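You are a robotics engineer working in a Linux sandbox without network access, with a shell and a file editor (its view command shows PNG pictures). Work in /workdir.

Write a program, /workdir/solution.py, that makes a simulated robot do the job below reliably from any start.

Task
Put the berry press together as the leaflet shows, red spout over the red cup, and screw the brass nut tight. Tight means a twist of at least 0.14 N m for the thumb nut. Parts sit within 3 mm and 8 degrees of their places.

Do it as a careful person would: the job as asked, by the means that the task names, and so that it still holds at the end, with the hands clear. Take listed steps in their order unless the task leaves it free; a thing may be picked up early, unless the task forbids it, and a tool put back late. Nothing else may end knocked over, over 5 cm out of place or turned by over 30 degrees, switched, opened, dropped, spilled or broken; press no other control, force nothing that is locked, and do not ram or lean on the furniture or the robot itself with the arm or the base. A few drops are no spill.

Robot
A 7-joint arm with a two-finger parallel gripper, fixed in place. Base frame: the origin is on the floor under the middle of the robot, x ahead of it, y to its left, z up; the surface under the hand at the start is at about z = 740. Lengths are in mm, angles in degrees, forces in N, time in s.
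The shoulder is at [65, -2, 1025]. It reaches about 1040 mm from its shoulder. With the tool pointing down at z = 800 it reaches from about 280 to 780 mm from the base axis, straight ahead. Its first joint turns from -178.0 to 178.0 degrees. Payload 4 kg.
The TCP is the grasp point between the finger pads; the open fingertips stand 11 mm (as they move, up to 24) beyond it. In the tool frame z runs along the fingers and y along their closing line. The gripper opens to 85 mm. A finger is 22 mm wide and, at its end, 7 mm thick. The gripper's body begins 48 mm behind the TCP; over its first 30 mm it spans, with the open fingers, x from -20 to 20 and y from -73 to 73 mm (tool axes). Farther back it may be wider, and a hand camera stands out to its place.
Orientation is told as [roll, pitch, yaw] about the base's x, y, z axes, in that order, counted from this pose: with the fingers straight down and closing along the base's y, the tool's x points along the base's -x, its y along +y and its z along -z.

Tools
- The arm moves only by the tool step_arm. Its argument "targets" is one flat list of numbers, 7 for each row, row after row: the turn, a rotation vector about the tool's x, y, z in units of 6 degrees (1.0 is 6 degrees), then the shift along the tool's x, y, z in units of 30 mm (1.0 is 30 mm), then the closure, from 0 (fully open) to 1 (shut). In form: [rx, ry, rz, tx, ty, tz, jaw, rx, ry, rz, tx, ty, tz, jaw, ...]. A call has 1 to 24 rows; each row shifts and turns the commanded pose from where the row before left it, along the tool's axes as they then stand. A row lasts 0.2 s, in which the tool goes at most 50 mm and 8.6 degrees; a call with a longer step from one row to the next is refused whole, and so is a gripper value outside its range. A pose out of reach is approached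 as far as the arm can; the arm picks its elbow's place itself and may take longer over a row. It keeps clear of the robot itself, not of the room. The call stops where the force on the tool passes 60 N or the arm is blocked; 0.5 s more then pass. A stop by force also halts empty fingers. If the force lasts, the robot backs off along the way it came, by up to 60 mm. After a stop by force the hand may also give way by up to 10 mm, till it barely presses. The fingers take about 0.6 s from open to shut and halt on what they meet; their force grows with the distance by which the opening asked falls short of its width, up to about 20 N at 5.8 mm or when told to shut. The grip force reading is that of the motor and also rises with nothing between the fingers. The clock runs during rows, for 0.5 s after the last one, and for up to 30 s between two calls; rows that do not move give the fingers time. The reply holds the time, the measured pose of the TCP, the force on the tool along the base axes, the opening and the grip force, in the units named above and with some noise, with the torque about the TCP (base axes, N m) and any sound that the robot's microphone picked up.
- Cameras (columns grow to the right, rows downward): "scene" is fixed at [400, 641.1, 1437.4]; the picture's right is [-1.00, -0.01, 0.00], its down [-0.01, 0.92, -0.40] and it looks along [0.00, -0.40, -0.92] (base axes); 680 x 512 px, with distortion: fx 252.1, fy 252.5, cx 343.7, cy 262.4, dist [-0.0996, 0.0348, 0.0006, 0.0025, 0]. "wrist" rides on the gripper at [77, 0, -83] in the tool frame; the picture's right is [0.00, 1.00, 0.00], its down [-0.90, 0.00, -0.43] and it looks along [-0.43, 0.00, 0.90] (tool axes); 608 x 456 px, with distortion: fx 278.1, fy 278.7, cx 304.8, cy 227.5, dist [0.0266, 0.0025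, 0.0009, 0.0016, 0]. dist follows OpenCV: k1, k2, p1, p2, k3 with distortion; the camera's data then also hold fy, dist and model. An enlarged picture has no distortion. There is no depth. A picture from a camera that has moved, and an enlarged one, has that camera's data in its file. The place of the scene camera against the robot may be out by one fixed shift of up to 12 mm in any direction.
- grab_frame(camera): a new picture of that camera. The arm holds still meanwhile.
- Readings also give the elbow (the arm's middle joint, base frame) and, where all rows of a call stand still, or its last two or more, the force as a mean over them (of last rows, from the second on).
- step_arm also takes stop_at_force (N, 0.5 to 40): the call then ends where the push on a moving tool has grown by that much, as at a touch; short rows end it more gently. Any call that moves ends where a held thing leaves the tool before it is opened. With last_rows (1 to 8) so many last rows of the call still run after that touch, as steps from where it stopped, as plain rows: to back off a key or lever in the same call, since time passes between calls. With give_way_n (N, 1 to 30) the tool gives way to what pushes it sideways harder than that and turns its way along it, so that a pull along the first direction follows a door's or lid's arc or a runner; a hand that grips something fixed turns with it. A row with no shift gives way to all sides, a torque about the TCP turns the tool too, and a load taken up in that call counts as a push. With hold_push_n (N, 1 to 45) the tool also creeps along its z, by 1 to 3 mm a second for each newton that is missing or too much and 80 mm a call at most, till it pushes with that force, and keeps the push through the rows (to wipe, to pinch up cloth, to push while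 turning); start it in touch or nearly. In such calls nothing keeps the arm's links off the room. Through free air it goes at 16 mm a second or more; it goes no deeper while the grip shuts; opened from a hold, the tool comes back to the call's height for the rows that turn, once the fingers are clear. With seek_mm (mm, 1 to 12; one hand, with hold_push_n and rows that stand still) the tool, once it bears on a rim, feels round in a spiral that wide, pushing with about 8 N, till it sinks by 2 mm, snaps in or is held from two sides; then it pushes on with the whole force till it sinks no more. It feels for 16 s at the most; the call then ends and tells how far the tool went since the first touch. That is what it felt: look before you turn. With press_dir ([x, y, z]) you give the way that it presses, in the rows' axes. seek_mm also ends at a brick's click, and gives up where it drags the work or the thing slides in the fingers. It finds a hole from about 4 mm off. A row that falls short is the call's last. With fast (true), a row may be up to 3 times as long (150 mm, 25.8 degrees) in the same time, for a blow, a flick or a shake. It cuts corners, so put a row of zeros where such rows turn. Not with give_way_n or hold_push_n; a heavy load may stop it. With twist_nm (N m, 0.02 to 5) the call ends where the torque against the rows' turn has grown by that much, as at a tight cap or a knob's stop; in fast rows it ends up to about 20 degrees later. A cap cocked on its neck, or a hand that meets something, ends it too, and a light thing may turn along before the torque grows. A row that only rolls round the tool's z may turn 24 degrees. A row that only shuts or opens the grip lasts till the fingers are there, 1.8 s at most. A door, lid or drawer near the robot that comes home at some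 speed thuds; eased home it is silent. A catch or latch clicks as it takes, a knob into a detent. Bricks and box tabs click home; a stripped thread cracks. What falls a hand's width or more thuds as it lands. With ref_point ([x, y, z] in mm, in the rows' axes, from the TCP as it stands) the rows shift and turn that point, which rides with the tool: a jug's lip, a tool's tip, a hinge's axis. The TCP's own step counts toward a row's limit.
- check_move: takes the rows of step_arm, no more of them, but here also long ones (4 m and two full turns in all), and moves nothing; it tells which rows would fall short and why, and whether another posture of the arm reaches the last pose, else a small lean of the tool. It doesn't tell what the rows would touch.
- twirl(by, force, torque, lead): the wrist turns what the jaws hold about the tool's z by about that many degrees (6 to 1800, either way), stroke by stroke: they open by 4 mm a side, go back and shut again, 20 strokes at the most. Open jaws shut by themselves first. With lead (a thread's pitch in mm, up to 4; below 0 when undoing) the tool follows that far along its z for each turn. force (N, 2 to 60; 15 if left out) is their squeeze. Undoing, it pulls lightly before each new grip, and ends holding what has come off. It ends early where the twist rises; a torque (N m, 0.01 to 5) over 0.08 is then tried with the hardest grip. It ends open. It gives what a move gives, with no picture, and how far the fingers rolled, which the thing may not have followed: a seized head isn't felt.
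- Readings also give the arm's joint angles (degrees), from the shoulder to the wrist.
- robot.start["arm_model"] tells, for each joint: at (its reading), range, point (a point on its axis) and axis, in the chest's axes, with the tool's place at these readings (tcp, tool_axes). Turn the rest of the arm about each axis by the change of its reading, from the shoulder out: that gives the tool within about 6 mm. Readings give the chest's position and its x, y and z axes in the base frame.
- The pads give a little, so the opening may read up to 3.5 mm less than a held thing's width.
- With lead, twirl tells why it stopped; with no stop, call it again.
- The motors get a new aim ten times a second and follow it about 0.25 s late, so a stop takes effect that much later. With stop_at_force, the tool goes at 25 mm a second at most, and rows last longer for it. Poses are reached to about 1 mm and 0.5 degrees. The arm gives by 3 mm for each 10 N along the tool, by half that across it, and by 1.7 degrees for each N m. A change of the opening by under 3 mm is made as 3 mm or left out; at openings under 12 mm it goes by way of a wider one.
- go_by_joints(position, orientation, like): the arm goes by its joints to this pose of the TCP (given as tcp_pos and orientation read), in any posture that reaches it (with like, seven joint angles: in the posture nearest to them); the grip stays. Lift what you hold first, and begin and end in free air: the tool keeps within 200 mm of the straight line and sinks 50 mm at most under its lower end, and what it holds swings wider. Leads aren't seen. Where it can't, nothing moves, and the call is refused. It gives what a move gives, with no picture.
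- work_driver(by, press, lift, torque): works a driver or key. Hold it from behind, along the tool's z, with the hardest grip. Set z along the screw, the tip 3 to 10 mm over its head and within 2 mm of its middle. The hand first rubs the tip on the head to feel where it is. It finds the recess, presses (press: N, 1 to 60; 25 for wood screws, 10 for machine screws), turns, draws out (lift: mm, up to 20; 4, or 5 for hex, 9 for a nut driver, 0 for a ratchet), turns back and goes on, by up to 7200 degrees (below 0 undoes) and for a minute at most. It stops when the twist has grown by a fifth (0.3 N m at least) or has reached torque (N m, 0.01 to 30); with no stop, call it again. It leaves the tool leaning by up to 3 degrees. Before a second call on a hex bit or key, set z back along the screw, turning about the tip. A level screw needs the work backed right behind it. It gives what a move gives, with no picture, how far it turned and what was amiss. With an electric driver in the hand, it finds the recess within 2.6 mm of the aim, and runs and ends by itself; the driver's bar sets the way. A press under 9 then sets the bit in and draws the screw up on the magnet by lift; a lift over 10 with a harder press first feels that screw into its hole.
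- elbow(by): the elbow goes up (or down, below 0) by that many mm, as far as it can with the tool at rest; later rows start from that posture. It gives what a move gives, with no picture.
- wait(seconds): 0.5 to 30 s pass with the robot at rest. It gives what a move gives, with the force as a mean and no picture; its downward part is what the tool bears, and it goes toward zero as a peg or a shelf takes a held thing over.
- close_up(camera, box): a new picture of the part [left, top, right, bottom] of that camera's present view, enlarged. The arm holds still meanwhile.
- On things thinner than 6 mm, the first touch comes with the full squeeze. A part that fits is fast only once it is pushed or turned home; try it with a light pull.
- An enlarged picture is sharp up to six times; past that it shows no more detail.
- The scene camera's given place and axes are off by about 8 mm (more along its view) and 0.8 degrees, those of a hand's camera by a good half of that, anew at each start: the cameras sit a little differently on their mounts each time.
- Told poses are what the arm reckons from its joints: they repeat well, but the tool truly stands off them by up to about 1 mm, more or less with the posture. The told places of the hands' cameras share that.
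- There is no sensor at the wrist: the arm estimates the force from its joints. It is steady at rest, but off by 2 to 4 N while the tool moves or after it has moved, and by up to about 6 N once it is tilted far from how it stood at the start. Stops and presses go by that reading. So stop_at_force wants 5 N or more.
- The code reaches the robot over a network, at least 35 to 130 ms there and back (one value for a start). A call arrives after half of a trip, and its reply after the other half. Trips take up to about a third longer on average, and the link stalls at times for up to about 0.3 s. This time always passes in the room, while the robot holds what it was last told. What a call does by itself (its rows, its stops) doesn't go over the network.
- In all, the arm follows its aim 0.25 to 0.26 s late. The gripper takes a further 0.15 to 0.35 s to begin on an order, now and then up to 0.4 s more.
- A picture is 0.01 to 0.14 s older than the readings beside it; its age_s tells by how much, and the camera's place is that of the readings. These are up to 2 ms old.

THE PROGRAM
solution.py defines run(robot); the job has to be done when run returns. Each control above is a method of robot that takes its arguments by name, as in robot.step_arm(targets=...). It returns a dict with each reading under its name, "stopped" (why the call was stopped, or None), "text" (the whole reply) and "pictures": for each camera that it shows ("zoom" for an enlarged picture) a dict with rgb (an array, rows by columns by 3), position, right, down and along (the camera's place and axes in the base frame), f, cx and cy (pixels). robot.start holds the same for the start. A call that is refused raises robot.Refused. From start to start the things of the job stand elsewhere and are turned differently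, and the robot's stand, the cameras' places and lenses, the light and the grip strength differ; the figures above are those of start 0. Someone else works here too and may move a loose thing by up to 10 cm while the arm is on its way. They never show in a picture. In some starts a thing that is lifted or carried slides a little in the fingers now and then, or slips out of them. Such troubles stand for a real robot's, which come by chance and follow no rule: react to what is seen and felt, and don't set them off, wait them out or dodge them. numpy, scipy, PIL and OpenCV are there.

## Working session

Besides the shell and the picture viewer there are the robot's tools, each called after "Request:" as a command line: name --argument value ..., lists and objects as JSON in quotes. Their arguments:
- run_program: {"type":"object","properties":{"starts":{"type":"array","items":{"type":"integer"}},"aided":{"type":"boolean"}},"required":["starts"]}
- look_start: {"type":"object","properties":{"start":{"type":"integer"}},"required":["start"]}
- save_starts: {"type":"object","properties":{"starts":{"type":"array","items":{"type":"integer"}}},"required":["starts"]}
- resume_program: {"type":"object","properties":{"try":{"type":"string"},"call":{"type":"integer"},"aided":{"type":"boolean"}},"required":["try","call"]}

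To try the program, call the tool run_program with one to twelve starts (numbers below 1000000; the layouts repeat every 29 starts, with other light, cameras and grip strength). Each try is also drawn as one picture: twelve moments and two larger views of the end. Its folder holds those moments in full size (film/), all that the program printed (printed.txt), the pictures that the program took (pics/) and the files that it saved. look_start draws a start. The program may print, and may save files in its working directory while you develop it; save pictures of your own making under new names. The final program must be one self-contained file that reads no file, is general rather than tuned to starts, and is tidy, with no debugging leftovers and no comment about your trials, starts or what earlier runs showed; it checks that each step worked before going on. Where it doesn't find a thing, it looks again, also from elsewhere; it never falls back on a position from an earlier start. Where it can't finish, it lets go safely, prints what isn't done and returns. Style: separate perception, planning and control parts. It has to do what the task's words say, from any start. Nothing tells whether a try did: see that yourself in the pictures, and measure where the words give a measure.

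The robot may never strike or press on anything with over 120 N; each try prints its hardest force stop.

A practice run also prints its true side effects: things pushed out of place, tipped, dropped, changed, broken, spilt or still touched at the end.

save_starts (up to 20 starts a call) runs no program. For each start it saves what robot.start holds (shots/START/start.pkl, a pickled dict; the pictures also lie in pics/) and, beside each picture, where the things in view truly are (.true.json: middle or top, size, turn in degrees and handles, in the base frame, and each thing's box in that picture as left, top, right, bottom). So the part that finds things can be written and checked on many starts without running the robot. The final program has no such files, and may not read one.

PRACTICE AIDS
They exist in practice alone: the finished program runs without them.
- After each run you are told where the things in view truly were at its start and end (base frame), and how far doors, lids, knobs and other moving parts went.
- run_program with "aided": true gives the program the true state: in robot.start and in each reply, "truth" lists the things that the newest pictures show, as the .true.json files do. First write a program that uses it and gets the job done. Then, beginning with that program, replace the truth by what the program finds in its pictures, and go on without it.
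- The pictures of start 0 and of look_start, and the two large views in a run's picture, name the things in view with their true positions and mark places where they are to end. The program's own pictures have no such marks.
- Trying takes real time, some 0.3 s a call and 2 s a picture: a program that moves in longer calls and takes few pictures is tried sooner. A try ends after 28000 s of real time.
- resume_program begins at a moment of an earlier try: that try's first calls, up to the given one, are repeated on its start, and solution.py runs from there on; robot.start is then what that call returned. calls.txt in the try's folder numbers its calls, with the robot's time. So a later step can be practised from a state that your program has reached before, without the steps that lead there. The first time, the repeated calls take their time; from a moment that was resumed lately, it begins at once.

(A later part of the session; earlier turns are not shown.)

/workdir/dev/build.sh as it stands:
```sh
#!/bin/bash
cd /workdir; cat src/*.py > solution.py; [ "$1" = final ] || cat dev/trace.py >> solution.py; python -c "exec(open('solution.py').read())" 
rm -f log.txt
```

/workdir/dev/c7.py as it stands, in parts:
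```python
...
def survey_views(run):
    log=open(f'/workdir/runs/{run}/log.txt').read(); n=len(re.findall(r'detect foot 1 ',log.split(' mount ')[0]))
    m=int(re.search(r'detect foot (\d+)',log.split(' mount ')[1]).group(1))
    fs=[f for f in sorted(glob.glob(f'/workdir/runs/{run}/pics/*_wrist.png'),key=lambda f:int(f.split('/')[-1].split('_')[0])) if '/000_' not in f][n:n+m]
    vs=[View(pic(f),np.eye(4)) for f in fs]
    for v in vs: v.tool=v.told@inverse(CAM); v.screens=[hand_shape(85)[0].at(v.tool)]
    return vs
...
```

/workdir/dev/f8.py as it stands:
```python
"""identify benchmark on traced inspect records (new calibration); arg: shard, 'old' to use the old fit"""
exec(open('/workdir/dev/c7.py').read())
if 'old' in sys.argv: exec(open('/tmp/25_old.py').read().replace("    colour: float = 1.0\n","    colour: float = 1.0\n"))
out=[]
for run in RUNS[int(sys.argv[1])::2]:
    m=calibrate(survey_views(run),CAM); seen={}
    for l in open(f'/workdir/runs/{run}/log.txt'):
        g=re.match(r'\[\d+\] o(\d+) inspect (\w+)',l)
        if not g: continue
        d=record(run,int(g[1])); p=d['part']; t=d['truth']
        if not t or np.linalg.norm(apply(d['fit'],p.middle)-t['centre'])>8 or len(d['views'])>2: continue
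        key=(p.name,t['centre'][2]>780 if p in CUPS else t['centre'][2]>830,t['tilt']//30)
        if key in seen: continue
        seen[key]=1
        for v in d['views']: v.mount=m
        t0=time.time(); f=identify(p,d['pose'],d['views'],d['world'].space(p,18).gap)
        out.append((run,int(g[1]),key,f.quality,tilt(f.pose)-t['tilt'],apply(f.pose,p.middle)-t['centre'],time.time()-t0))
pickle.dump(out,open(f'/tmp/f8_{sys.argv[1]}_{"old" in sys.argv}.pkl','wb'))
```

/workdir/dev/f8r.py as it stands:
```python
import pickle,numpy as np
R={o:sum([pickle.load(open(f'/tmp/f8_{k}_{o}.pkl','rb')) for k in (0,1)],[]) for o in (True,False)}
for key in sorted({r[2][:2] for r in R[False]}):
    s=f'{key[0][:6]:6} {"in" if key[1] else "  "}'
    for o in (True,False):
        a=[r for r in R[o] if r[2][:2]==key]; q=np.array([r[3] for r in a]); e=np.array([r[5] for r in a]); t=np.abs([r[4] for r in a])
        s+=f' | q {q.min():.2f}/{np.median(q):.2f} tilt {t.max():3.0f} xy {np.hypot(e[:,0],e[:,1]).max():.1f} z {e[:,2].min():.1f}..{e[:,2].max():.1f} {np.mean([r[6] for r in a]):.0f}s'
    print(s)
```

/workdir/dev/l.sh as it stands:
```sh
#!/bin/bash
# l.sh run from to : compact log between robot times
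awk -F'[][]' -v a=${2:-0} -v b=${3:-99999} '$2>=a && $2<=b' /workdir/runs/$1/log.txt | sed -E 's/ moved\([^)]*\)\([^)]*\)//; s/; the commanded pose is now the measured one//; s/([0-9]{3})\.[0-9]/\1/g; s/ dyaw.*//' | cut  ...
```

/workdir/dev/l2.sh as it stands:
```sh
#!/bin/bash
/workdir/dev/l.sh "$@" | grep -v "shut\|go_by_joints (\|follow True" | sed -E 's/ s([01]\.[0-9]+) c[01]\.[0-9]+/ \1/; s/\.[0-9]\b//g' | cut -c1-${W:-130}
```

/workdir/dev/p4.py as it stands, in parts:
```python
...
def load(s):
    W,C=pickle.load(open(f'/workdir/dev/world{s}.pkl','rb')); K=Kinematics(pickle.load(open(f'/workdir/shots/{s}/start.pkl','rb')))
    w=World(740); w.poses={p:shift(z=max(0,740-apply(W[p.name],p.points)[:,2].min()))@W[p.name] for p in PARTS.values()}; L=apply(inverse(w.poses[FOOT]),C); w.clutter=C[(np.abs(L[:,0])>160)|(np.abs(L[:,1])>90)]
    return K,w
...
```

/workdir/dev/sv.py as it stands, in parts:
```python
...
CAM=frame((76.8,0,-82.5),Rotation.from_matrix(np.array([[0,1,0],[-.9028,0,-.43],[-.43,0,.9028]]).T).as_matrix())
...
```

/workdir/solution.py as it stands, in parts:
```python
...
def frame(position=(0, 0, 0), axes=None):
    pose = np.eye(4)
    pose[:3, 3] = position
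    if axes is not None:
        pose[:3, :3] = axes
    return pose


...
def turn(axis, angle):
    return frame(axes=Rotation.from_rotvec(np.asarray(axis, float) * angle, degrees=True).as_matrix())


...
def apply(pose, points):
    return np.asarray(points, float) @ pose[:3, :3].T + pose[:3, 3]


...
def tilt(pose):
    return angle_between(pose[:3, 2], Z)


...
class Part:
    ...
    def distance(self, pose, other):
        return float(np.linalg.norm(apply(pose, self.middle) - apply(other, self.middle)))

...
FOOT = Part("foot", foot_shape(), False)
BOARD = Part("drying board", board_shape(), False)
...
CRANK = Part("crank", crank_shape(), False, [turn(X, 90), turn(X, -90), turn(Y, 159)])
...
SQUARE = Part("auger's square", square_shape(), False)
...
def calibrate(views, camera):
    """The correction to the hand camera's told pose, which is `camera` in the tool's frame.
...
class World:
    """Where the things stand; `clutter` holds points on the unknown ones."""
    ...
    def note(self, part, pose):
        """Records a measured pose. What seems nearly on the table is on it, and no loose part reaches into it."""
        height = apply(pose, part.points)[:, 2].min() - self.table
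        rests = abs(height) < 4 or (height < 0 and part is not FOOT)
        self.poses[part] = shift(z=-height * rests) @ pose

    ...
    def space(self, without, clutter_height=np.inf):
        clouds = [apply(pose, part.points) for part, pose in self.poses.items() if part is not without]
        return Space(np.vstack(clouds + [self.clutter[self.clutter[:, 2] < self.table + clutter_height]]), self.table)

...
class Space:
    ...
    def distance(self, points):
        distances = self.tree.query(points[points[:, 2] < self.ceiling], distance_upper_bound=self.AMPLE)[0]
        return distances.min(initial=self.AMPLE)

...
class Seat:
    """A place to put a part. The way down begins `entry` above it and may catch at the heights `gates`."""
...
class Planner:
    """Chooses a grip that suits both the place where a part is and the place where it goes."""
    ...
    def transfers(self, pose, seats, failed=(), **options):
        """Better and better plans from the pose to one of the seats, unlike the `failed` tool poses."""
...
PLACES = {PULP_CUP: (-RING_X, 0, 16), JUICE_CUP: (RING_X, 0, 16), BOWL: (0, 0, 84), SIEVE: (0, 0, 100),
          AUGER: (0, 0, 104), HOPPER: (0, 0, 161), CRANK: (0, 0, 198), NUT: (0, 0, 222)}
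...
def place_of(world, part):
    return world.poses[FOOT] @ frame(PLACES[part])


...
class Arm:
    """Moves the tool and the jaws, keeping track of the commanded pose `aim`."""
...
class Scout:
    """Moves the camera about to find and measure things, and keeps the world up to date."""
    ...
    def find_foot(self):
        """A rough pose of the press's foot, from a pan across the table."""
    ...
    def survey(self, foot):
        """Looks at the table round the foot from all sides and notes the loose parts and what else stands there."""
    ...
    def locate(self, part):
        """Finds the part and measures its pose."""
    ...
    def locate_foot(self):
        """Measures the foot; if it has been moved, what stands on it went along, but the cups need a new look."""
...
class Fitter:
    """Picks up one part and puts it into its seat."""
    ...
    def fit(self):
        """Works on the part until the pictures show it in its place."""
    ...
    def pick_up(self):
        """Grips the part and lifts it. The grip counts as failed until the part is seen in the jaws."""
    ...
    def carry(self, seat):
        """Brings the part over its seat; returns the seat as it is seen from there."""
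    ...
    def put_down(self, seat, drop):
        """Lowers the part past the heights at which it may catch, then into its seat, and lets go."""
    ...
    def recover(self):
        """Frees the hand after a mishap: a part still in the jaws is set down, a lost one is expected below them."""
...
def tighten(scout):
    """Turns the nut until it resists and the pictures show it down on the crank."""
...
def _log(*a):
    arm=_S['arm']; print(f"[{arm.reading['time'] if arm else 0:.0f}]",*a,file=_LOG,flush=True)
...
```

```bash
cd /workdir; cat > dev/res.py <<'E'
"""res.py run widx firstpart [lastpart]: build a solution.py that goes on from a traced world (for resume_program)."""
exec(open('/workdir/dev/c7.py').read())
import base64,zlib,subprocess
run,k,first=sys.argv[1:4]; last=sys.argv[4] if len(sys.argv)>4 else 'tight'; s=int(run.split('start')[1])
st=pickle.load(open(f'/workdir/shots/{s}/start.pkl','rb')); st['pictures']={'wrist':dict(st['pictures']['wrist'],rgb=np.zeros((456,608,3),np.uint8))}
W,C,V=pickle.load(open(f'/workdir/runs/{run}/w{int(k):03d}.pkl','rb'))
blob=base64.b64encode(zlib.compress(pickle.dumps((st,W,C.astype(np.float32),V,calibrate(survey_views(run),CAM))))).decode()
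subprocess.run('/workdir/dev/build.sh')
open('/workdir/solution.py','a').write(f'''
import base64,zlib
def _run(robot):
    st,W,C,V,mount=_pickle.loads(zlib.decompress(base64.b64decode("{blob}")))
    now=robot.start; robot.start=st
    arm,world=Arm(robot),World(740.0); scout=Scout(arm,world); scout.eyes.mount[:]=mount
    arm.reading=now; arm.aim=arm.tool; arm.closure=1-arm.opening/85 if arm.opening<84 else 0
    ALL={{p.name:p for p in (FOOT,BOARD,SQUARE,*PLACES)}}
    for n,q in W.items(): world.note(ALL[n],q)
    world.clutter,world.vacated=C,V; world.fitted={{FOOT}}; going=False
    for part in PLACES:
        going|=part.name.startswith("{first}")
        if going: Fitter(scout,part).fit(); _log('FITTED',part.name)
        else: world.fitted.add(part); world.poses[part]=place_of(world,part)
        if part.name.startswith("{last}"): return
    tighten(scout); print('tight')
''')
E
python dev/res.py 025_start14 73 hopper hopper; awk '$0~/ 10[34][0-9]\./' runs/025_start14/calls.txt | cut -c1-100 | tail -8; head -3 runs/025_start14/calls.txt | cut -c1-150
```

```text
417 1035.9 s go_by_joints
418 1037.1 s step_arm
419 1037.2 s close_up
420 1042.7 s go_by_joints
421 1047.7 s go_by_joints
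422 1048.9 s step_arm
423 1048.9 s close_up
1 1.2 s step_arm
2 8.5 s go_by_joints
3 9.6 s step_arm
```

Request:
resume_program --try "025_start14" --call 423 --aided true

```text
start 14: the program ran to its end; ended at 1185 s after 64 calls; force stops 0; side effects: none; picture: runs/026_start14/film.png
truly, at the start (base frame, mm): berry press foot middle [363.0, 503.0, 854.0], turned -49.0 degrees; pulp cup middle [159.0, 516.0, 769.0], turned -35.0 degrees; juice cup middle [304.0, 321.0, 769.0], turned -148.0 degrees; press bowl middle [188.0, 703.0, 773.0], turned -130.0 degrees; cone sieve middle [33.0, 544.0, 774.0], turned -115.0 degrees; auger middle [332.0, 208.0, 794.0], turned 170.0 degrees; hopper middle [541.0, 316.0, 755.0], turned 57.0 degrees; berry press crank middle [232.0, 428.0, 762.0], turned -84.0 degrees; thumb nut middle [442.0, 271.0, 749.0], turned -100.0 degrees; green hood middle [21.0, 714.0, 765.0], turned -45.0 degrees; orange feeding bottle middle [110.0, 795.0, 799.0], turned -45.0 degrees; orange screw ring middle [-46.0, 774.0, 750.0], turned -45.0 degrees
truly, at the end (base frame, mm): berry press foot middle [363.0, 503.0, 854.0], turned -49.0 degrees; pulp cup middle [305.0, 571.0, 785.0], turned -97.0 degrees; juice cup middle [422.0, 437.0, 785.0], turned 136.0 degrees; press bowl middle [187.0, 704.0, 773.0], turned -128.0 degrees; cone sieve middle [362.0, 503.0, 869.0], turned -177.0 degrees; auger middle [363.0, 503.0, 893.0], turned 159.0 degrees; hopper middle [362.0, 503.0, 912.0], turned 70.0 degrees; berry press crank middle [232.0, 428.0, 762.0], turned -84.0 degrees; thumb nut middle [442.0, 271.0, 749.0], turned -100.0 degrees; leaflet middle [578.0, 622.0, 873.0], turned -45.0 degrees; drying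 board middle [419.0, 202.0, 763.0], turned -63.0 degrees
truly, parts that move: egg box lid turns from 0 (shut) to 150 (open) degrees: -0 at the start, -0 to -0 on the way, -0 at the end
None 26
```

```bash
cd /workdir; W=150 dev/l2.sh 026_start14 | head -24
```

```text
[1057] o1 inspect hopper 0.32 at(599 336 758) tilt 108 err(47 8 -1) ttilt 0
[1110] detect hopper 3 ['0.79(538 320)', '0.46(539 320)', '0.42(617 509)']
[1132] o2 inspect hopper 0.94 at(538 319 740) tilt 0 err(-0 -2 0) ttilt 0
[1132] PLAN hopper c0 -13/37>-28/37 d0 S0 play9 seat(363 501 901)
[1146] o3 approach hopper 0.84 at(538 319 740) tilt 0 err(-0 -2 1) ttilt 0
[1148] o4 approach hopper 0.84 at(538 319 741) tilt 0 err(-0 -2 1) ttilt 0
[1153] o5 watch hopper 0.91 at(537 321 792) tilt 2 err(-1 0 -0) ttilt 3
[1159] o6 sight rod 0.96 at(361 502 740) tilt 0 err(-1 -1 -0) ttilt 0
[1159] o7 watch hopper 0.88 at(265 536 987) tilt 1 err(-1 -1 -1) ttilt 1
[1164] o8 watch hopper 0.90 at(361 505 936) tilt 2 err(-1 -0 -0) ttilt 2
[1166] o9 watch hopper 0.88 at(361 501 929) tilt 0 err(-0 -1 0) ttilt 0
[1167] o10 watch hopper 0.89 at(361 501 913) tilt 0 err(-1 -1 -0) ttilt 0
[1168] o11 watch hopper 0.91 at(361 502 900) tilt 0 err(-1 -1 -0) ttilt 0
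[1185] o12 inspect hopper 0.94 at(362 502 895) tilt 0 err(0 -1 -1) ttilt 0
[1185] FITTED hopper
```

```bash
cd /workdir; cat > dev/flip.py <<'E'

# ---- development harness: lays parts in odd poses on purpose, then fits them ----
def _flip(scout,part,target):
    world=scout.world; f=Fitter(scout,part)
    for step in range(4):
        scout.locate(part); pose=world.poses[part]
        if abs(tilt(pose)-target)<32: _log('FLIPPED',part.name,round(tilt(pose))); return
        pl=Planner(scout.reach,world,part); plan=None
        for t in ([180,150,135,120,90] if target>150 else [target]):
            if t<tilt(pose)+20: continue
            seats=[]
            for yaw in range(0,360,30):
              for lie in ([turn(Y,t)] if part.is_round or part is CRANK and t>140 else [turn(X,t),turn(X,-t)]):
                r=turn(Z,yaw)@lie@frame(-part.middle); r=frame((*apply(pose,part.middle)[:2],world.table-apply(r,part.points)[:,2].min()))@r
                if pl.space.distance(apply(r,part.points))>8: seats.append(Seat(r,40))
            plans=list(pl.transfers(pose,seats))
            if plans: plan=plans[-1]; break
        if plan is None: _log('NOFLIP',part.name); return
        _log('FLIP',part.name,t,plan.drop); f.plan=plan
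        try: f.pick_up(); f.put_down(f.carry(plan.seat),plan.drop)
        except Mishap: f.recover()
def _run(robot):
    arm,world=Arm(robot),World(740.0); scout=Scout(arm,world)
    scout.survey(scout.find_foot()); scout.locate_foot(); out=[]
    for part in PLACES:
        t=TODO.get(part.name.split()[0])
        if t is None: continue
        try:
            if t: _flip(scout,part,t)
            Fitter(scout,part).fit(); _log('FITTED',part.name); out.append(part.name[:5]+' ok')
        except Impasse as e:
            _log('GAVE UP',e); out.append(str(e))
    print(out)
E
cat > dev/flipbuild.sh <<'E'
#!/bin/bash
# flipbuild.sh "dict(bowl=0,hopper=180)"
cd /workdir; (cat src/*.py dev/trace.py; echo "TODO=$1"; cat dev/flip.py) > solution.py; python -c "exec(open('solution.py').read())"; rm -f log.txt
E
chmod +x dev/flipbuild.sh; dev/flipbuild.sh "dict(pulp=180,bowl=90,sieve=61,auger=109,hopper=180,crank=159,nut=180)"
```

```text
(no output)
```

Request:
run_program --starts '[1,7,10,11]' --aided true

```text
start 1: the program ran to its end; ended at 2641 s after 856 calls; force stops 0; side effects: bp auger on the floor; bp hopper on the floor; bp crank is still touched; picture: runs/027_start1/film.png
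truly, at the start (base frame, mm): berry press foot middle [477.0, 535.0, 854.0], turned -44.0 degrees; pulp cup middle [232.0, 539.0, 769.0], turned -141.0 degrees; juice cup middle [380.0, 417.0, 769.0], turned 91.0 degrees; press bowl middle [278.0, 785.0, 773.0], turned 53.0 degrees; cone sieve middle [167.0, 621.0, 774.0], turned 80.0 degrees; auger middle [480.0, 163.0, 794.0], turned 48.0 degrees; hopper middle [655.0, 371.0, 755.0], turned -143.0 degrees; berry press crank middle [313.0, 484.0, 762.0], turned 61.0 degrees; thumb nut middle [584.0, 300.0, 749.0], turned 130.0 degrees; drying board middle [520.0, 220.0, 763.0], turned -19.0 degrees
truly, at the end (base frame, mm): berry press foot middle [477.0, 535.0, 854.0], turned -44.0 degrees; pulp cup middle [413.0, 599.0, 785.0], turned 174.0 degrees; juice cup middle [380.0, 417.0, 769.0], turned 91.0 degrees; press bowl middle [477.0, 536.0, 857.0], turned -45.0 degrees; cone sieve middle [478.0, 535.0, 874.0], turned 20.0 degrees; berry press crank middle [313.0, 485.0, 813.0], turned 61.0 degrees; thumb nut middle [581.0, 297.0, 749.0], turned 122.0 degrees; leaflet middle [623.0, 685.0, 873.0], turned -48.0 degrees; green hood middle [92.0, 785.0, 765.0], turned -45.0 degrees; orange feeding bottle middle [180.0, 866.0, 799.0], turned -45.0 degrees; drying board middle [520.0, 220.0, 763.0], turned -19.0 degrees
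truly, parts that move: egg box lid turns from 0 (shut) to 150 (open) degrees: -0 at the start, -0 to -0 on the way, -0 at the end
ile "solution.py", line 1959, in run
    try: _run(robot)
         ~~~~^^^^^^^
  File "solution.py", line 1991, in _run
    if t: _flip(scout,part,t)
          ~~~~~^^^^^^^^^^^^^^
  File "solution.py", line 1982, in _flip
    try: f.pick_up(); f.put_down(f.carry(plan.seat),plan.drop)
                                 ~~~~~~~^^^^^^^^^^^
  File "solution.py", line 1744, in carry
    landmark, pose = (SQUARE, self.world.poses[SQUARE]) if self.part is CRANK else (ROD, self.world.poses[FOOT])
                              ~~~~~~~~~~~~~~~~^^^^^^^^
KeyError: <<run_path>.Part object at 0x7fdf8c3c9b80>

['there is no safe way to take hold of it', 'there is no safe way to take hold of it', 'there is no safe way to take hold of it', 'there is no safe way to take hold of it', 'the arm stopped short: stopped in row 5:', 'the arm stopped short: stopped in row 3:'] 872

start 7: the program ran to its end; ended at 2479 s after 976 calls; force stops 0; side effects: none; picture: runs/027_start7/film.png
truly, at the start (base frame, mm): berry press foot middle [435.0, 513.0, 854.0], turned -45.0 degrees; pulp cup middle [163.0, 643.0, 769.0], turned -15.0 degrees; juice cup middle [359.0, 376.0, 769.0], turned 134.0 degrees; press bowl middle [260.0, 745.0, 773.0], turned 154.0 degrees; cone sieve middle [111.0, 503.0, 774.0], turned 102.0 degrees; auger middle [450.0, 168.0, 794.0], turned 146.0 degrees; hopper middle [586.0, 326.0, 755.0], turned -147.0 degrees; berry press crank middle [262.0, 475.0, 762.0], turned 173.0 degrees; thumb nut middle [609.0, 206.0, 749.0], turned -83.0 degrees; drying board middle [499.0, 210.0, 763.0], turned -40.0 degrees
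truly, at the end (base frame, mm): berry press foot middle [435.0, 513.0, 854.0], turned -45.0 degrees; pulp cup middle [372.0, 577.0, 785.0], turned 37.0 degrees; juice cup middle [359.0, 376.0, 769.0], turned 134.0 degrees; press bowl middle [434.0, 514.0, 857.0], turned -46.0 degrees; cone sieve middle [434.0, 512.0, 874.0], turned -1.0 degrees; auger middle [476.0, 160.0, 763.0], turned 58.0 degrees; hopper middle [434.0, 511.0, 917.0], turned -173.0 degrees; berry press crank middle [412.0, 474.0, 954.0], turned -122.0 degrees; thumb nut middle [435.0, 513.0, 971.0], turned -115.0 degrees; leaflet middle [608.0, 618.0, 873.0], turned -46.0 degrees; drying board middle [498.0, 209.0, 763.0], turned -43.0 degrees
truly, parts that move: egg box lid turns from 0 (shut) to 150 (open) degrees: -0 at the start, -0 to -0 on the way, -0 at the end
['pulp  ok', 'bowl ok', 'sieve ok', 'the auger could not be fitted: there is no safe way to take hold of it', 'hoppe ok', 'crank ok', 'nut ok']
['it is no longer where it was', 'there is no safe way to take hold of it', 'there is no safe way to take hold of it', 'there is no safe way to take hold of it', 'there is no safe way to take hold of it', 'there is no safe way to take hold of it', 'there is no safe way to take hold of it', 'there is no safe way to take hold of it', 'there is no safe way to take hold of it', 'there is no safe way to take hold of it', 'there is no safe way to take hold of it', 'the arm stopped short: stopped in row 2:', 'the arm stopped short: stopped in row 3:'] 417

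start 10: the program ran to its end; ended at 3548 s after 1452 calls; force stops 1, the hardest at 81 N; side effects: fb green tipped; fb orange tipped; fb orange on the floor; fb green was pushed out of place; fb orange was pushed out of place; picture: runs/027_start10/film.png
truly, at the start (base frame, mm): berry press foot middle [405.0, 451.0, 854.0], turned -38.0 degrees; pulp cup middle [144.0, 379.0, 769.0], turned -36.0 degrees; juice cup middle [207.0, 443.0, 769.0], turned -39.0 degrees; press bowl middle [159.0, 633.0, 773.0], turned 5.0 degrees; cone sieve middle [63.0, 471.0, 774.0], turned 175.0 degrees; auger middle [317.0, 173.0, 794.0], turned 72.0 degrees; hopper middle [566.0, 284.0, 755.0], turned -18.0 degrees; berry press crank middle [323.0, 335.0, 762.0], turned -19.0 degrees; thumb nut middle [378.0, 231.0, 749.0], turned -147.0 degrees; leaflet middle [522.0, 600.0, 873.0], turned -45.0 degrees; drying board middle [444.0, 157.0, 763.0], turned -45.0 degrees
truly, at the end (base frame, mm): berry press foot middle [405.0, 451.0, 854.0], turned -38.0 degrees; juice cup middle [212.0, 451.0, 769.0], turned -40.0 degrees; press bowl middle [404.0, 452.0, 857.0], turned -38.0 degrees; cone sieve middle [406.0, 451.0, 874.0], turned 114.0 degrees; auger middle [405.0, 452.0, 898.0], turned 57.0 degrees; hopper middle [406.0, 452.0, 916.0], turned 53.0 degrees; berry press crank middle [442.0, 428.0, 957.0], turned -33.0 degrees; thumb nut middle [405.0, 451.0, 971.0], turned 22.0 degrees; green feeding bottle middle [153.0, 388.0, 767.0], turned 105.0 degrees; leaflet middle [522.0, 600.0, 873.0], turned -45.0 degrees
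truly, parts that move: egg box lid turns from 0 (shut) to 150 (open) degrees: -0 at the start, -0 to -0 on the way, -0 at the end
['the pulp cup could not be fitted: the arm stopped short: stopped in row 4: the force on the tool passed its limit at 81 N (the readings are from after the stop); the commanded pose is now the measured one', 'bowl ok', 'sieve ok', 'auger ok', 'hoppe ok', 'crank ok', 'nut ok']
["it isn't in the jaws as it should be", "it isn't in the jaws as it should be", "it isn't in the jaws as it should be", "it isn't in the jaws as it should be", 'the arm stopped short: stopped in row 8:', 'the arm stopped short: stopped in row 4:', 'the arm stopped short: stopped in row 6:', 'the arm stopped short: stopped in row 3:'] 905

start 11: the program ran to its end; ended at 1507 s after 673 calls; force stops 0; side effects: bp crank is still touched; picture: runs/027_start11/film.png
truly, at the start (base frame, mm): berry press foot middle [448.0, 603.0, 854.0], turned -43.0 degrees; pulp cup middle [447.0, 385.0, 769.0], turned -24.0 degrees; juice cup middle [286.0, 402.0, 769.0], turned 145.0 degrees; press bowl middle [222.0, 729.0, 773.0], turned -40.0 degrees; cone sieve middle [217.0, 553.0, 774.0], turned 12.0 degrees; auger middle [474.0, 219.0, 794.0], turned -109.0 degrees; hopper middle [613.0, 393.0, 755.0], turned 150.0 degrees; berry press crank middle [340.0, 482.0, 762.0], turned 111.0 degrees; thumb nut middle [361.0, 315.0, 749.0], turned 22.0 degrees
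truly, at the end (base frame, mm): berry press foot middle [448.0, 603.0, 854.0], turned -43.0 degrees; pulp cup middle [382.0, 665.0, 785.0], turned -103.0 degrees; juice cup middle [286.0, 402.0, 769.0], turned 145.0 degrees; press bowl middle [447.0, 604.0, 857.0], turned -43.0 degrees; cone sieve middle [448.0, 603.0, 874.0], turned 1.0 degrees; auger middle [448.0, 603.0, 898.0], turned -36.0 degrees; hopper middle [448.0, 604.0, 917.0], turned 106.0 degrees; berry press crank middle [340.0, 482.0, 812.0], turned 111.0 degrees; thumb nut middle [361.0, 315.0, 749.0], turned 22.0 degrees; drying board middle [515.0, 298.0, 763.0], turned -45.0 degrees; leaflet middle [596.0, 732.0, 873.0], turned -45.0 degrees; green hood middle [57.0, 820.0, 765.0], turned -45.0 degrees; orange feeding bottle middle [145.0, 902.0, 799.0], turned -45.0 degrees
truly, parts that move: egg box lid turns from 0 (shut) to 150 (open) degrees: -0 at the start, -0 to -0 on the way, -0 at the end
ile "solution.py", line 1959, in run
    try: _run(robot)
         ~~~~^^^^^^^
  File "solution.py", line 1991, in _run
    if t: _flip(scout,part,t)
          ~~~~~^^^^^^^^^^^^^^
  File "solution.py", line 1982, in _flip
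    try: f.pick_up(); f.put_down(f.carry(plan.seat),plan.drop)
                                 ~~~~~~~^^^^^^^^^^^
  File "solution.py", line 1744, in carry
    landmark, pose = (SQUARE, self.world.poses[SQUARE]) if self.part is CRANK else (ROD, self.world.poses[FOOT])
                              ~~~~~~~~~~~~~~~~^^^^^^^^
KeyError: <<run_path>.Part object at 0x7f5c3b071b80>

['the arm stopped short: stopped in row 5:', 'the arm stopped short: stopped in row 5:'] 234
```

```bash
cd /workdir; for s in 1 7 10 11; do echo "== $s"; grep -h "FLIP\|FITTED\|GAVE\|MISHAP" runs/027_start$s/log.txt | cut -c1-48 | sed 's/MISHAP //' | uniq -f1 | tr '\n' ';'; echo; done
```

```text
== 1
[114] FLIP pulp cup 90 0;[173] FLIP pulp cup 180 14;[222] FLIPPED pulp cup 180;[342] FITTED pulp cup;[356] FLIP bowl 90 0;[425] FLIPPED bowl 90;[518] FITTED bowl;[526] FLIP sieve 61 0;[572] FLIPPED sieve 59;[646] FITTED sieve;[665] FLIP auger 109 8;[1080] FLIPPED auger 109;[1132] there is no safe way to take hold ;[1855] GAVE UP the auger is nowhere to be seen;[1887] FLIP hopper 135 36;[1927] the arm stopped short: stopped in ;[2008] FLIP hopper 135 24;[2132] FLIP hopper 135 36;[2175] the arm stopped short: stopped in ;[2571] GAVE UP the hopper is nowhere to be seen;[2611] FLIP crank 90 0;
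== 7
[120] FLIP pulp cup 135 36;[227] NOFLIP pulp cup;[354] FITTED pulp cup;[369] FLIP bowl 90 0;[431] FLIPPED bowl 90;[537] it is no longer where it was;[694] FITTED bowl;[705] FLIP sieve 61 0;[751] FLIPPED sieve 60;[822] FITTED sieve;[841] FLIP auger 109 14;[991] FLIP auger 109 8;[1066] FLIPPED auger 109;[1097] there is no safe way to take hold ;[1388] GAVE UP the auger could not be fitted: th;[1407] FLIP hopper 135 36;[1447] the arm stopped short: stopped in ;[1554] FLIP hopper 135 36;[1828] FLIP hopper 135 14;[1872] the arm stopped short: stopped in ;[2025] FITTED hopper;[2041] NOFLIP crank;[2123] FITTED crank;[2142] FLIP nut 90 0;[2275] FLIP nut 150 4;[2335] FLIPPED nut 179;[2479] FITTED nut;
== 10
[117] FLIP pulp cup 90 14;[198] FLIP pulp cup 180 36;[313] FLIP pulp cup 180 14;[367] FLIPPED pulp cup 180;[935] it isn't in the jaws as it should b;[1055] it isn't in the jaws as it should ;[1823] the arm stopped short: stopped in ;[1975] GAVE UP the pulp cup could not be fitted:;[1994] FLIP bowl 90 0;[2055] FLIPPED bowl 90;[2148] FITTED bowl;[2159] FLIP sieve 61 0;[2207] FLIPPED sieve 60;[2288] FITTED sieve;[2305] FLIP auger 109 8;[2368] FLIPPED auger 106;[2534] FITTED auger;[2553] FLIP hopper 135 24;[2599] the arm stopped short: stopped in ;[2697] FLIP hopper 135 36;[2824] FLIP hopper 135 14;[2869] the arm stopped short: stopped in ;[2962] FLIP hopper 120 0;[3144] FITTED hopper;[3156] NOFLIP crank;[3254] FITTED crank;[3271] FLIP nut 90 8;[3335] FLIP nut 150 0;[3391] FLIPPED nut 179;[3548] FITTED nut;
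== 11
[117] FLIP pulp cup 120 8;[184] FLIP pulp cup 180 0;[244] FLIPPED pulp cup 179;[442] FITTED pulp cup;[456] FLIP bowl 90 0;[522] FLIPPED bowl 90;[615] FITTED bowl;[625] FLIP sieve 61 0;[670] FLIPPED sieve 59;[733] FITTED sieve;[754] FLIP auger 109 4;[823] FLIPPED auger 106;[916] FITTED auger;[930] FLIP hopper 135 36;[1052] FLIP hopper 135 24;[1093] the arm stopped short: stopped in ;[1172] FLIP hopper 135 36;[1291] FLIP hopper 135 24;[1333] the arm stopped short: stopped in ;[1470] FITTED hopper;[1485] FLIP crank 120 14;
```

```bash
cd /workdir; W=150 dev/l2.sh 027_start10 60 900 | grep -v "detect [^p]" | cut -c1-125 | head -50
```

```text
[63] mount (-0.80 1.48 -1.22 0.53 0.04 -0.13)
[63] detect pulp cup 8 ['0.80(146 380)', '0.49(10 840)', '0.47(75 761)']
[103] o1 inspect foot 0.78 at(405 451 740) tilt 0 err(0 0 0) ttilt 0
[117] o2 inspect pulp cup 0.99 at(146 379 739) tilt 0 err(1 0 -0) ttilt 0
[117] FLIP pulp cup 90 14
[132] o3 approach pulp cup 1.01 at(145 380 740) tilt 0 err(1 1 0) ttilt 0
[134] o4 approach pulp cup 1.03 at(145 379 740) tilt 0 err(1 0 0) ttilt 0
[140] o5 watch pulp cup 0.93 at(145 379 789) tilt 0 err(0 0 -0) ttilt 0
[151] o6 watch pulp cup 1.00 at(117 379 816) tilt 89 err(0 -0 -0) ttilt 90
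[174] o7 inspect pulp cup 0.68 at(127 399 768) tilt 91 err(-0 0 1) ttilt 87
[198] o8 inspect pulp cup 0.94 at(129 400 765) tilt 86 err(1 0 0) ttilt 87
[198] FLIP pulp cup 180 36
[216] o9 approach pulp cup 0.94 at(129 400 764) tilt 86 err(1 0 0) ttilt 87
[217] o10 approach pulp cup 0.96 at(129 400 765) tilt 86 err(1 0 0) ttilt 87
[224] o11 watch pulp cup 1.01 at(130 401 814) tilt 84 err(2 -0 0) ttilt 86
[236] o12 watch pulp cup 1.05 at(158 395 842) tilt 176 err(0 0 -0) ttilt 177
[262] o13 inspect pulp cup 0.08 at(171 389 741) tilt 20 err(-48 56 2) ttilt 87
[293] detect pulp cup 3 ['0.94(249 339)', '0.41(228 341)', '0.32(143 623)']
[313] o14 inspect pulp cup 1.02 at(250 339 766) tilt 86 err(1 -0 2) ttilt 87
[313] FLIP pulp cup 180 14
[326] o15 approach pulp cup 1.05 at(249 339 764) tilt 86 err(0 0 0) ttilt 87
[327] o16 approach pulp cup 1.05 at(249 339 764) tilt 86 err(0 0 0) ttilt 87
[334] o17 watch pulp cup 0.96 at(248 339 813) tilt 86 err(-0 0 -0) ttilt 86
[344] o18 watch pulp cup 0.98 at(223 342 846) tilt 177 err(0 -0 -1) ttilt 179
[367] o19 inspect pulp cup 0.94 at(237 337 797) tilt 179 err(1 0 -0) ttilt 180
[367] FLIPPED pulp cup 180
[384] o20 inspect pulp cup 0.93 at(237 337 798) tilt 179 err(1 0 0) ttilt 180
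[384] PLAN pulp cup c45 -2/30>2/78 d36 S20 play10 seat(165 359 764)
[406] o21 approach pulp cup 0.96 at(236 337 797) tilt 179 err(0 0 -0) ttilt 180
[408] o22 approach pulp cup 0.90 at(236 337 798) tilt 179 err(0 0 0) ttilt 180
[414] o23 watch pulp cup 0.99 at(236 336 848) tilt 179 err(0 -0 -0) ttilt 180
[423] o24 watch pulp cup 1.00 at(166 357 814) tilt 87 err(0 -0 -0) ttilt 87
[429]   sound ['heard: thud']
[443] o25 inspect pulp cup 0.03 at(158 381 766) tilt 84 err(418 798 742) ttilt 87
[473] detect pulp cup 3 ['0.22(384 577)', '0.20(209 147)', '0.18(390 570)']
[489] o26 inspect pulp cup 0.34 at(407 603 748) tilt 99 err(673 977 717) ttilt 87
[522] o27 inspect pulp cup 0.44 at(211 169 749) tilt 99 err(493 538 718) ttilt 87
[594] detect pulp cup 8 ['0.50(10 840)', '0.49(75 760)', '0.47(74 758)']
[634] o28 inspect pulp cup 0.66 at(8 851 768) tilt 13 err(292 1243 770) ttilt 87
[658] o29 inspect pulp cup 0.56 at(77 753 754) tilt 8 err(358 1156 757) ttilt 87
[687] o30 inspect pulp cup 0.61 at(72 760 810) tilt 176 err(356 1158 755) ttilt 87
[687] PLAN pulp cup c20 7/61>-53/36 d0 S20 play10 seat(173 387 764)
[727] o31 approach pulp cup 0.68 at(72 759 810) tilt 176 err(355 1158 755) ttilt 87
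[729] o32 approach pulp cup 0.61 at(72 759 810) tilt 176 err(355 1158 755) ttilt 87
[735]   crept (1 0)
[735] o33 watch pulp cup 0.71 at(71 754 882) tilt 168 err(356 1157 828) ttilt 87
[747] o34 watch pulp cup 0.85 at(178 389 814) tilt 95 err(432 782 785) ttilt 87
[752]   follow False {'stop_at_force': 8} off(-0 -0 7) 0.2deg at (129 370 795) F (0 -1 0) w 53 (48 57 -4 95 -35 73 -5) stoppe
[776] o35 inspect pulp cup 0.59 at(175 391 765) tilt 88 err(430 778 740) ttilt 87
[799] o36 inspect pulp cup 0.53 at(158 383 768) tilt 91 err(413 772 741) ttilt 87
```

```bash
cd /workdir; W=200 dev/l2.sh 027_start1 660 1330 | grep -v "detect [^a]\|approach" | cut -c1-105 | head -32; W=220 dev/l.sh 027_start11 1070 1095 | cut -c1-220 | tail -4; export OMP_NUM_THREADS=1; python dev/p5.py 027_start7 $(ls runs/027_start7/w*.pkl | sed 's/.*w0*//; s/.pkl//' | while read k; do t=$(grep -m1 "\] o$k " runs/027_start7/log.txt | grep -c auger); [ $t = 1 ] && echo $k; done | tail -1) auger
```

```text
[665] o58 inspect auger 0.92 at(480 163 736) tilt 0 err(0 0 -3) ttilt 0
[665] FLIP auger 109 8
[689] o61 watch auger 0.92 at(480 164 788) tilt 1 err(1 4 -1) ttilt 0
[700] o62 watch auger 0.93 at(529 133 830) tilt 104 err(1 -1 -3) ttilt 103
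[708]   sound ['heard: thud, thud']
[739] o63 inspect auger 0.30 at(520 116 794) tilt 116 err(149 -136 738) ttilt 67
[790] detect auger 3 ['0.33(642 41)', '0.33(638 41)', '0.32(292 88)']
[809] o64 inspect auger 0.33 at(706 61 765) tilt 86 err(342 -264 737) ttilt 67
[838] o65 inspect auger 0.42 at(675 6 818) tilt 168 err(345 -264 733) ttilt 67
[907] detect auger 8 ['0.43(557 650)', '0.42(-78 397)', '0.38(403 617)']
[942] o66 inspect auger 0.59 at(561 649 733) tilt 6 err(224 373 755) ttilt 67
[973] o67 inspect auger 0.52 at(567 655 728) tilt 9 err(225 374 749) ttilt 67
[1017] o68 inspect auger 0.42 at(-100 421 748) tilt 34 err(-415 115 761) ttilt 67
[1047] o69 inspect auger 0.73 at(395 619 774) tilt 105 err(107 310 728) ttilt 67
[1080] o70 inspect auger 0.65 at(395 614 774) tilt 109 err(109 313 724) ttilt 67
[1080] FLIPPED auger 109
[1106] o71 inspect auger 0.73 at(393 613 783) tilt 116 err(105 313 727) ttilt 67
[1132] o72 inspect auger 0.72 at(392 611 784) tilt 127 err(99 314 719) ttilt 67
[1132] PLAN auger None
[1132] MISHAP there is no safe way to take hold of it
[1161] o73 inspect auger 0.51 at(404 612 727) tilt 21 err(82 314 745) ttilt 67
[1198] o74 inspect auger 0.51 at(425 611 724) tilt 22 err(77 315 743) ttilt 67
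[1244] detect auger 3 ['0.41(558 662)', '0.38(406 623)', '0.37(412 600)']
[1261] o75 inspect auger 0.59 at(564 665 724) tilt 10 err(225 376 745) ttilt 67
[1295] o76 inspect auger 0.66 at(545 621 804) tilt 129 err(227 378 738) ttilt 67
[1078]   REFUSED go_by_joints it found no way there; nothing moved (38 38 -3 62 -9 104 28) (3 43 -1 115 -116 88 86)
[1087] o87 watch hopper s0.83 c0.97 at(617 365 851) tilt 135 err(-0.2 1.3 -0.8) ttilt 135
[1093]   follow False  off(12.6 31.4 6.1) 0.3deg at (563 280 836) F (-1.2 -0.3 4.0) w 18.0 (-8 80 -9 105 -105 91 112) stopped in row 5: the arm was blocked []
[1093] MISHAP the arm stopped short: stopped in row 5: the arm was blocked
pose [433. 189. 782.] tilt 109 axis bearing -33 polar 27 418 gap 0.25380912910481984 0.25380912910481984
{'foot': (2, 324), 'dryin': (67, 22), 'pulp ': (-61, 388), 'juice': (-75, 188), 'bowl': (2, 324), 'sieve': (2, 324), 'auger': (-1, -2), 'hoppe': (3, 324), 'crank': (-129, 282), 'nut': (176, 17)}

takes 0 of 27 rests 186
None 0.7119162082672119
```

```bash
cd /workdir; for s in 7 10 11; do W=200 dev/l2.sh 027_start$s | grep "inspect hopper\|PLAN hopper" | sed -E 's/at\([^)]*\) //; s/err\([^)]*\) //; s/inspect hopper //; s/^\[[0-9]+\] //' | cut -c1-44 | tr '\n' ';'; echo; done; for s in 1 7 11; do grep -h "PLAN pulp\|PLAN bowl" runs/027_start$s/log.txt | cut -c1-70; done; grep -h REFUSED runs/025*/log.txt runs/027*/log.txt | sed -E 's/.*moved//' | cut -c1-90 | head -14;  grep -c REFUSED runs/025*/log.txt | cut -d: -f2 | tr '\n' ' '
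```

```text
o85 0.94 tilt 0 ttilt 0;o90 0.30 tilt 109 ttilt 0;o91 0.94 tilt 0 ttilt 0;o96 0.27 tilt 102 ttilt 4;o97 0.94 tilt 3 ttilt 4;o102 0.20 tilt 105 ttilt 0;o103 0.93 tilt 0 ttilt 0;o108 0.26 tilt 97 ttilt 0;o109 0.95 tilt 0 ttilt 0;PLAN hopper c0 -27/37>-19/37 d0 S0 play9 sea;o119 0.93 tilt 0 ttilt 0;
o179 0.93 tilt 0 ttilt 0;o184 0.23 tilt 122 ttilt 0;o185 0.93 tilt 0 ttilt 0;o190 0.19 tilt 62 ttilt 0;o191 0.91 tilt 0 ttilt 0;o196 0.30 tilt 87 ttilt 0;o197 0.93 tilt 0 ttilt 0;o202 0.32 tilt 89 ttilt 0;o203 0.91 tilt 0 ttilt 0;PLAN hopper c0 31/37>24/37 d0 S0 play9 seat(;o213 0.89 tilt 0 ttilt 0;
o77 0.91 tilt 0 ttilt 0;o82 0.28 tilt 88 ttilt 0;o83 0.91 tilt 0 ttilt 0;o88 0.18 tilt 133 ttilt 0;o89 0.94 tilt 0 ttilt 0;o94 0.12 tilt 129 ttilt 0;o95 0.93 tilt 0 ttilt 0;o100 0.31 tilt 83 ttilt 0;o101 0.95 tilt 0 ttilt 0;PLAN hopper c0 -32/37>-21/37 d0 S0 play9 sea;o111 0.92 tilt 0 ttilt 0;
[232] PLAN pulp cup c20.5 -86/45>18/50 d0 S20 play10 seat(240.6 509.2 
[285] PLAN pulp cup c0.7 32/17>-44/70 d0 S0 play10 seat(413.0 599.1 75
[443] PLAN bowl c2.2 158/60>-34/40 d0 S0 play9 seat(477.5 536.4 824.0)
[240] PLAN pulp cup c19.0 -49/23>24/18 d0 S19 play10 seat(170.9 615.8 
[295] PLAN pulp cup c2.6 20/18>-63/75 d0 S0 play10 seat(371.5 576.4 75
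[449] PLAN bowl c5.3 154/62>85/40 d0 S2 play9 seat(164.0 642.6 740.0)
[522] PLAN bowl c2.9 28/40>68/40 d0 S0 play9 seat(435.1 512.7 824.0)
[634] PLAN bowl c2.9 26/40>68/40 d0 S0 play9 seat(435.1 512.7 824.0)
[260] PLAN pulp cup c20.3 -106/60>-21/36 d0 S20 play10 seat(475.0 394.
[330] PLAN pulp cup c8.5 155/23>-76/70 d4 S3 play10 seat(448.7 383.4 7
[390] PLAN pulp cup c0.6 46/20>-47/20 d0 S0 play10 seat(381.9 665.4 75
[542] PLAN bowl c2.3 96/57>-38/40 d0 S0 play9 seat(447.8 604.0 824.0)
 (85 4 -16 102 2 44 -2) (82 4 -30 102 4 44 -3)
 (-27 49 -94 96 -133 -52 96) (55 37 -0 62 -34 75 -7)
 (66 33 -19 116 -17 -8 29) (82 16 -4 98 44 43 -68)
 (83 4 -15 103 2 44 -2) (82 5 -30 102 4 44 -3)
 (68 52 4 20 -3 108 30) (82 8 -32 111 55 63 -103)
 (46 39 -48 120 -56 -12 86) (75 10 0 105 39 37 -60)
 (4 50 -2 48 -13 95 131) (25 44 -1 102 -112 74 -32)
 (66 63 2 23 -18 68 -146) (57 51 -1 79 -95 50 78)
 (30 26 -2 74 -19 78 14) (5 41 -1 105 -121 77 37)
 (29 42 -1 55 -12 108 29) (-5 46 -1 106 -109 88 78)
 (32 42 -1 60 -10 102 13) (-4 47 -1 114 -118 89 73)
 (60 12 -4 92 -3 93 109) (82 6 -30 101 27 77 80)
 (70 28 -46 122 56 55 47) (79 61 -24 83 82 93 -144)
 (83 62 -20 83 84 99 -146) (77 26 -0 105 -0 56 -1)
2 1 3 0 0 0 0 0 1 0 
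```

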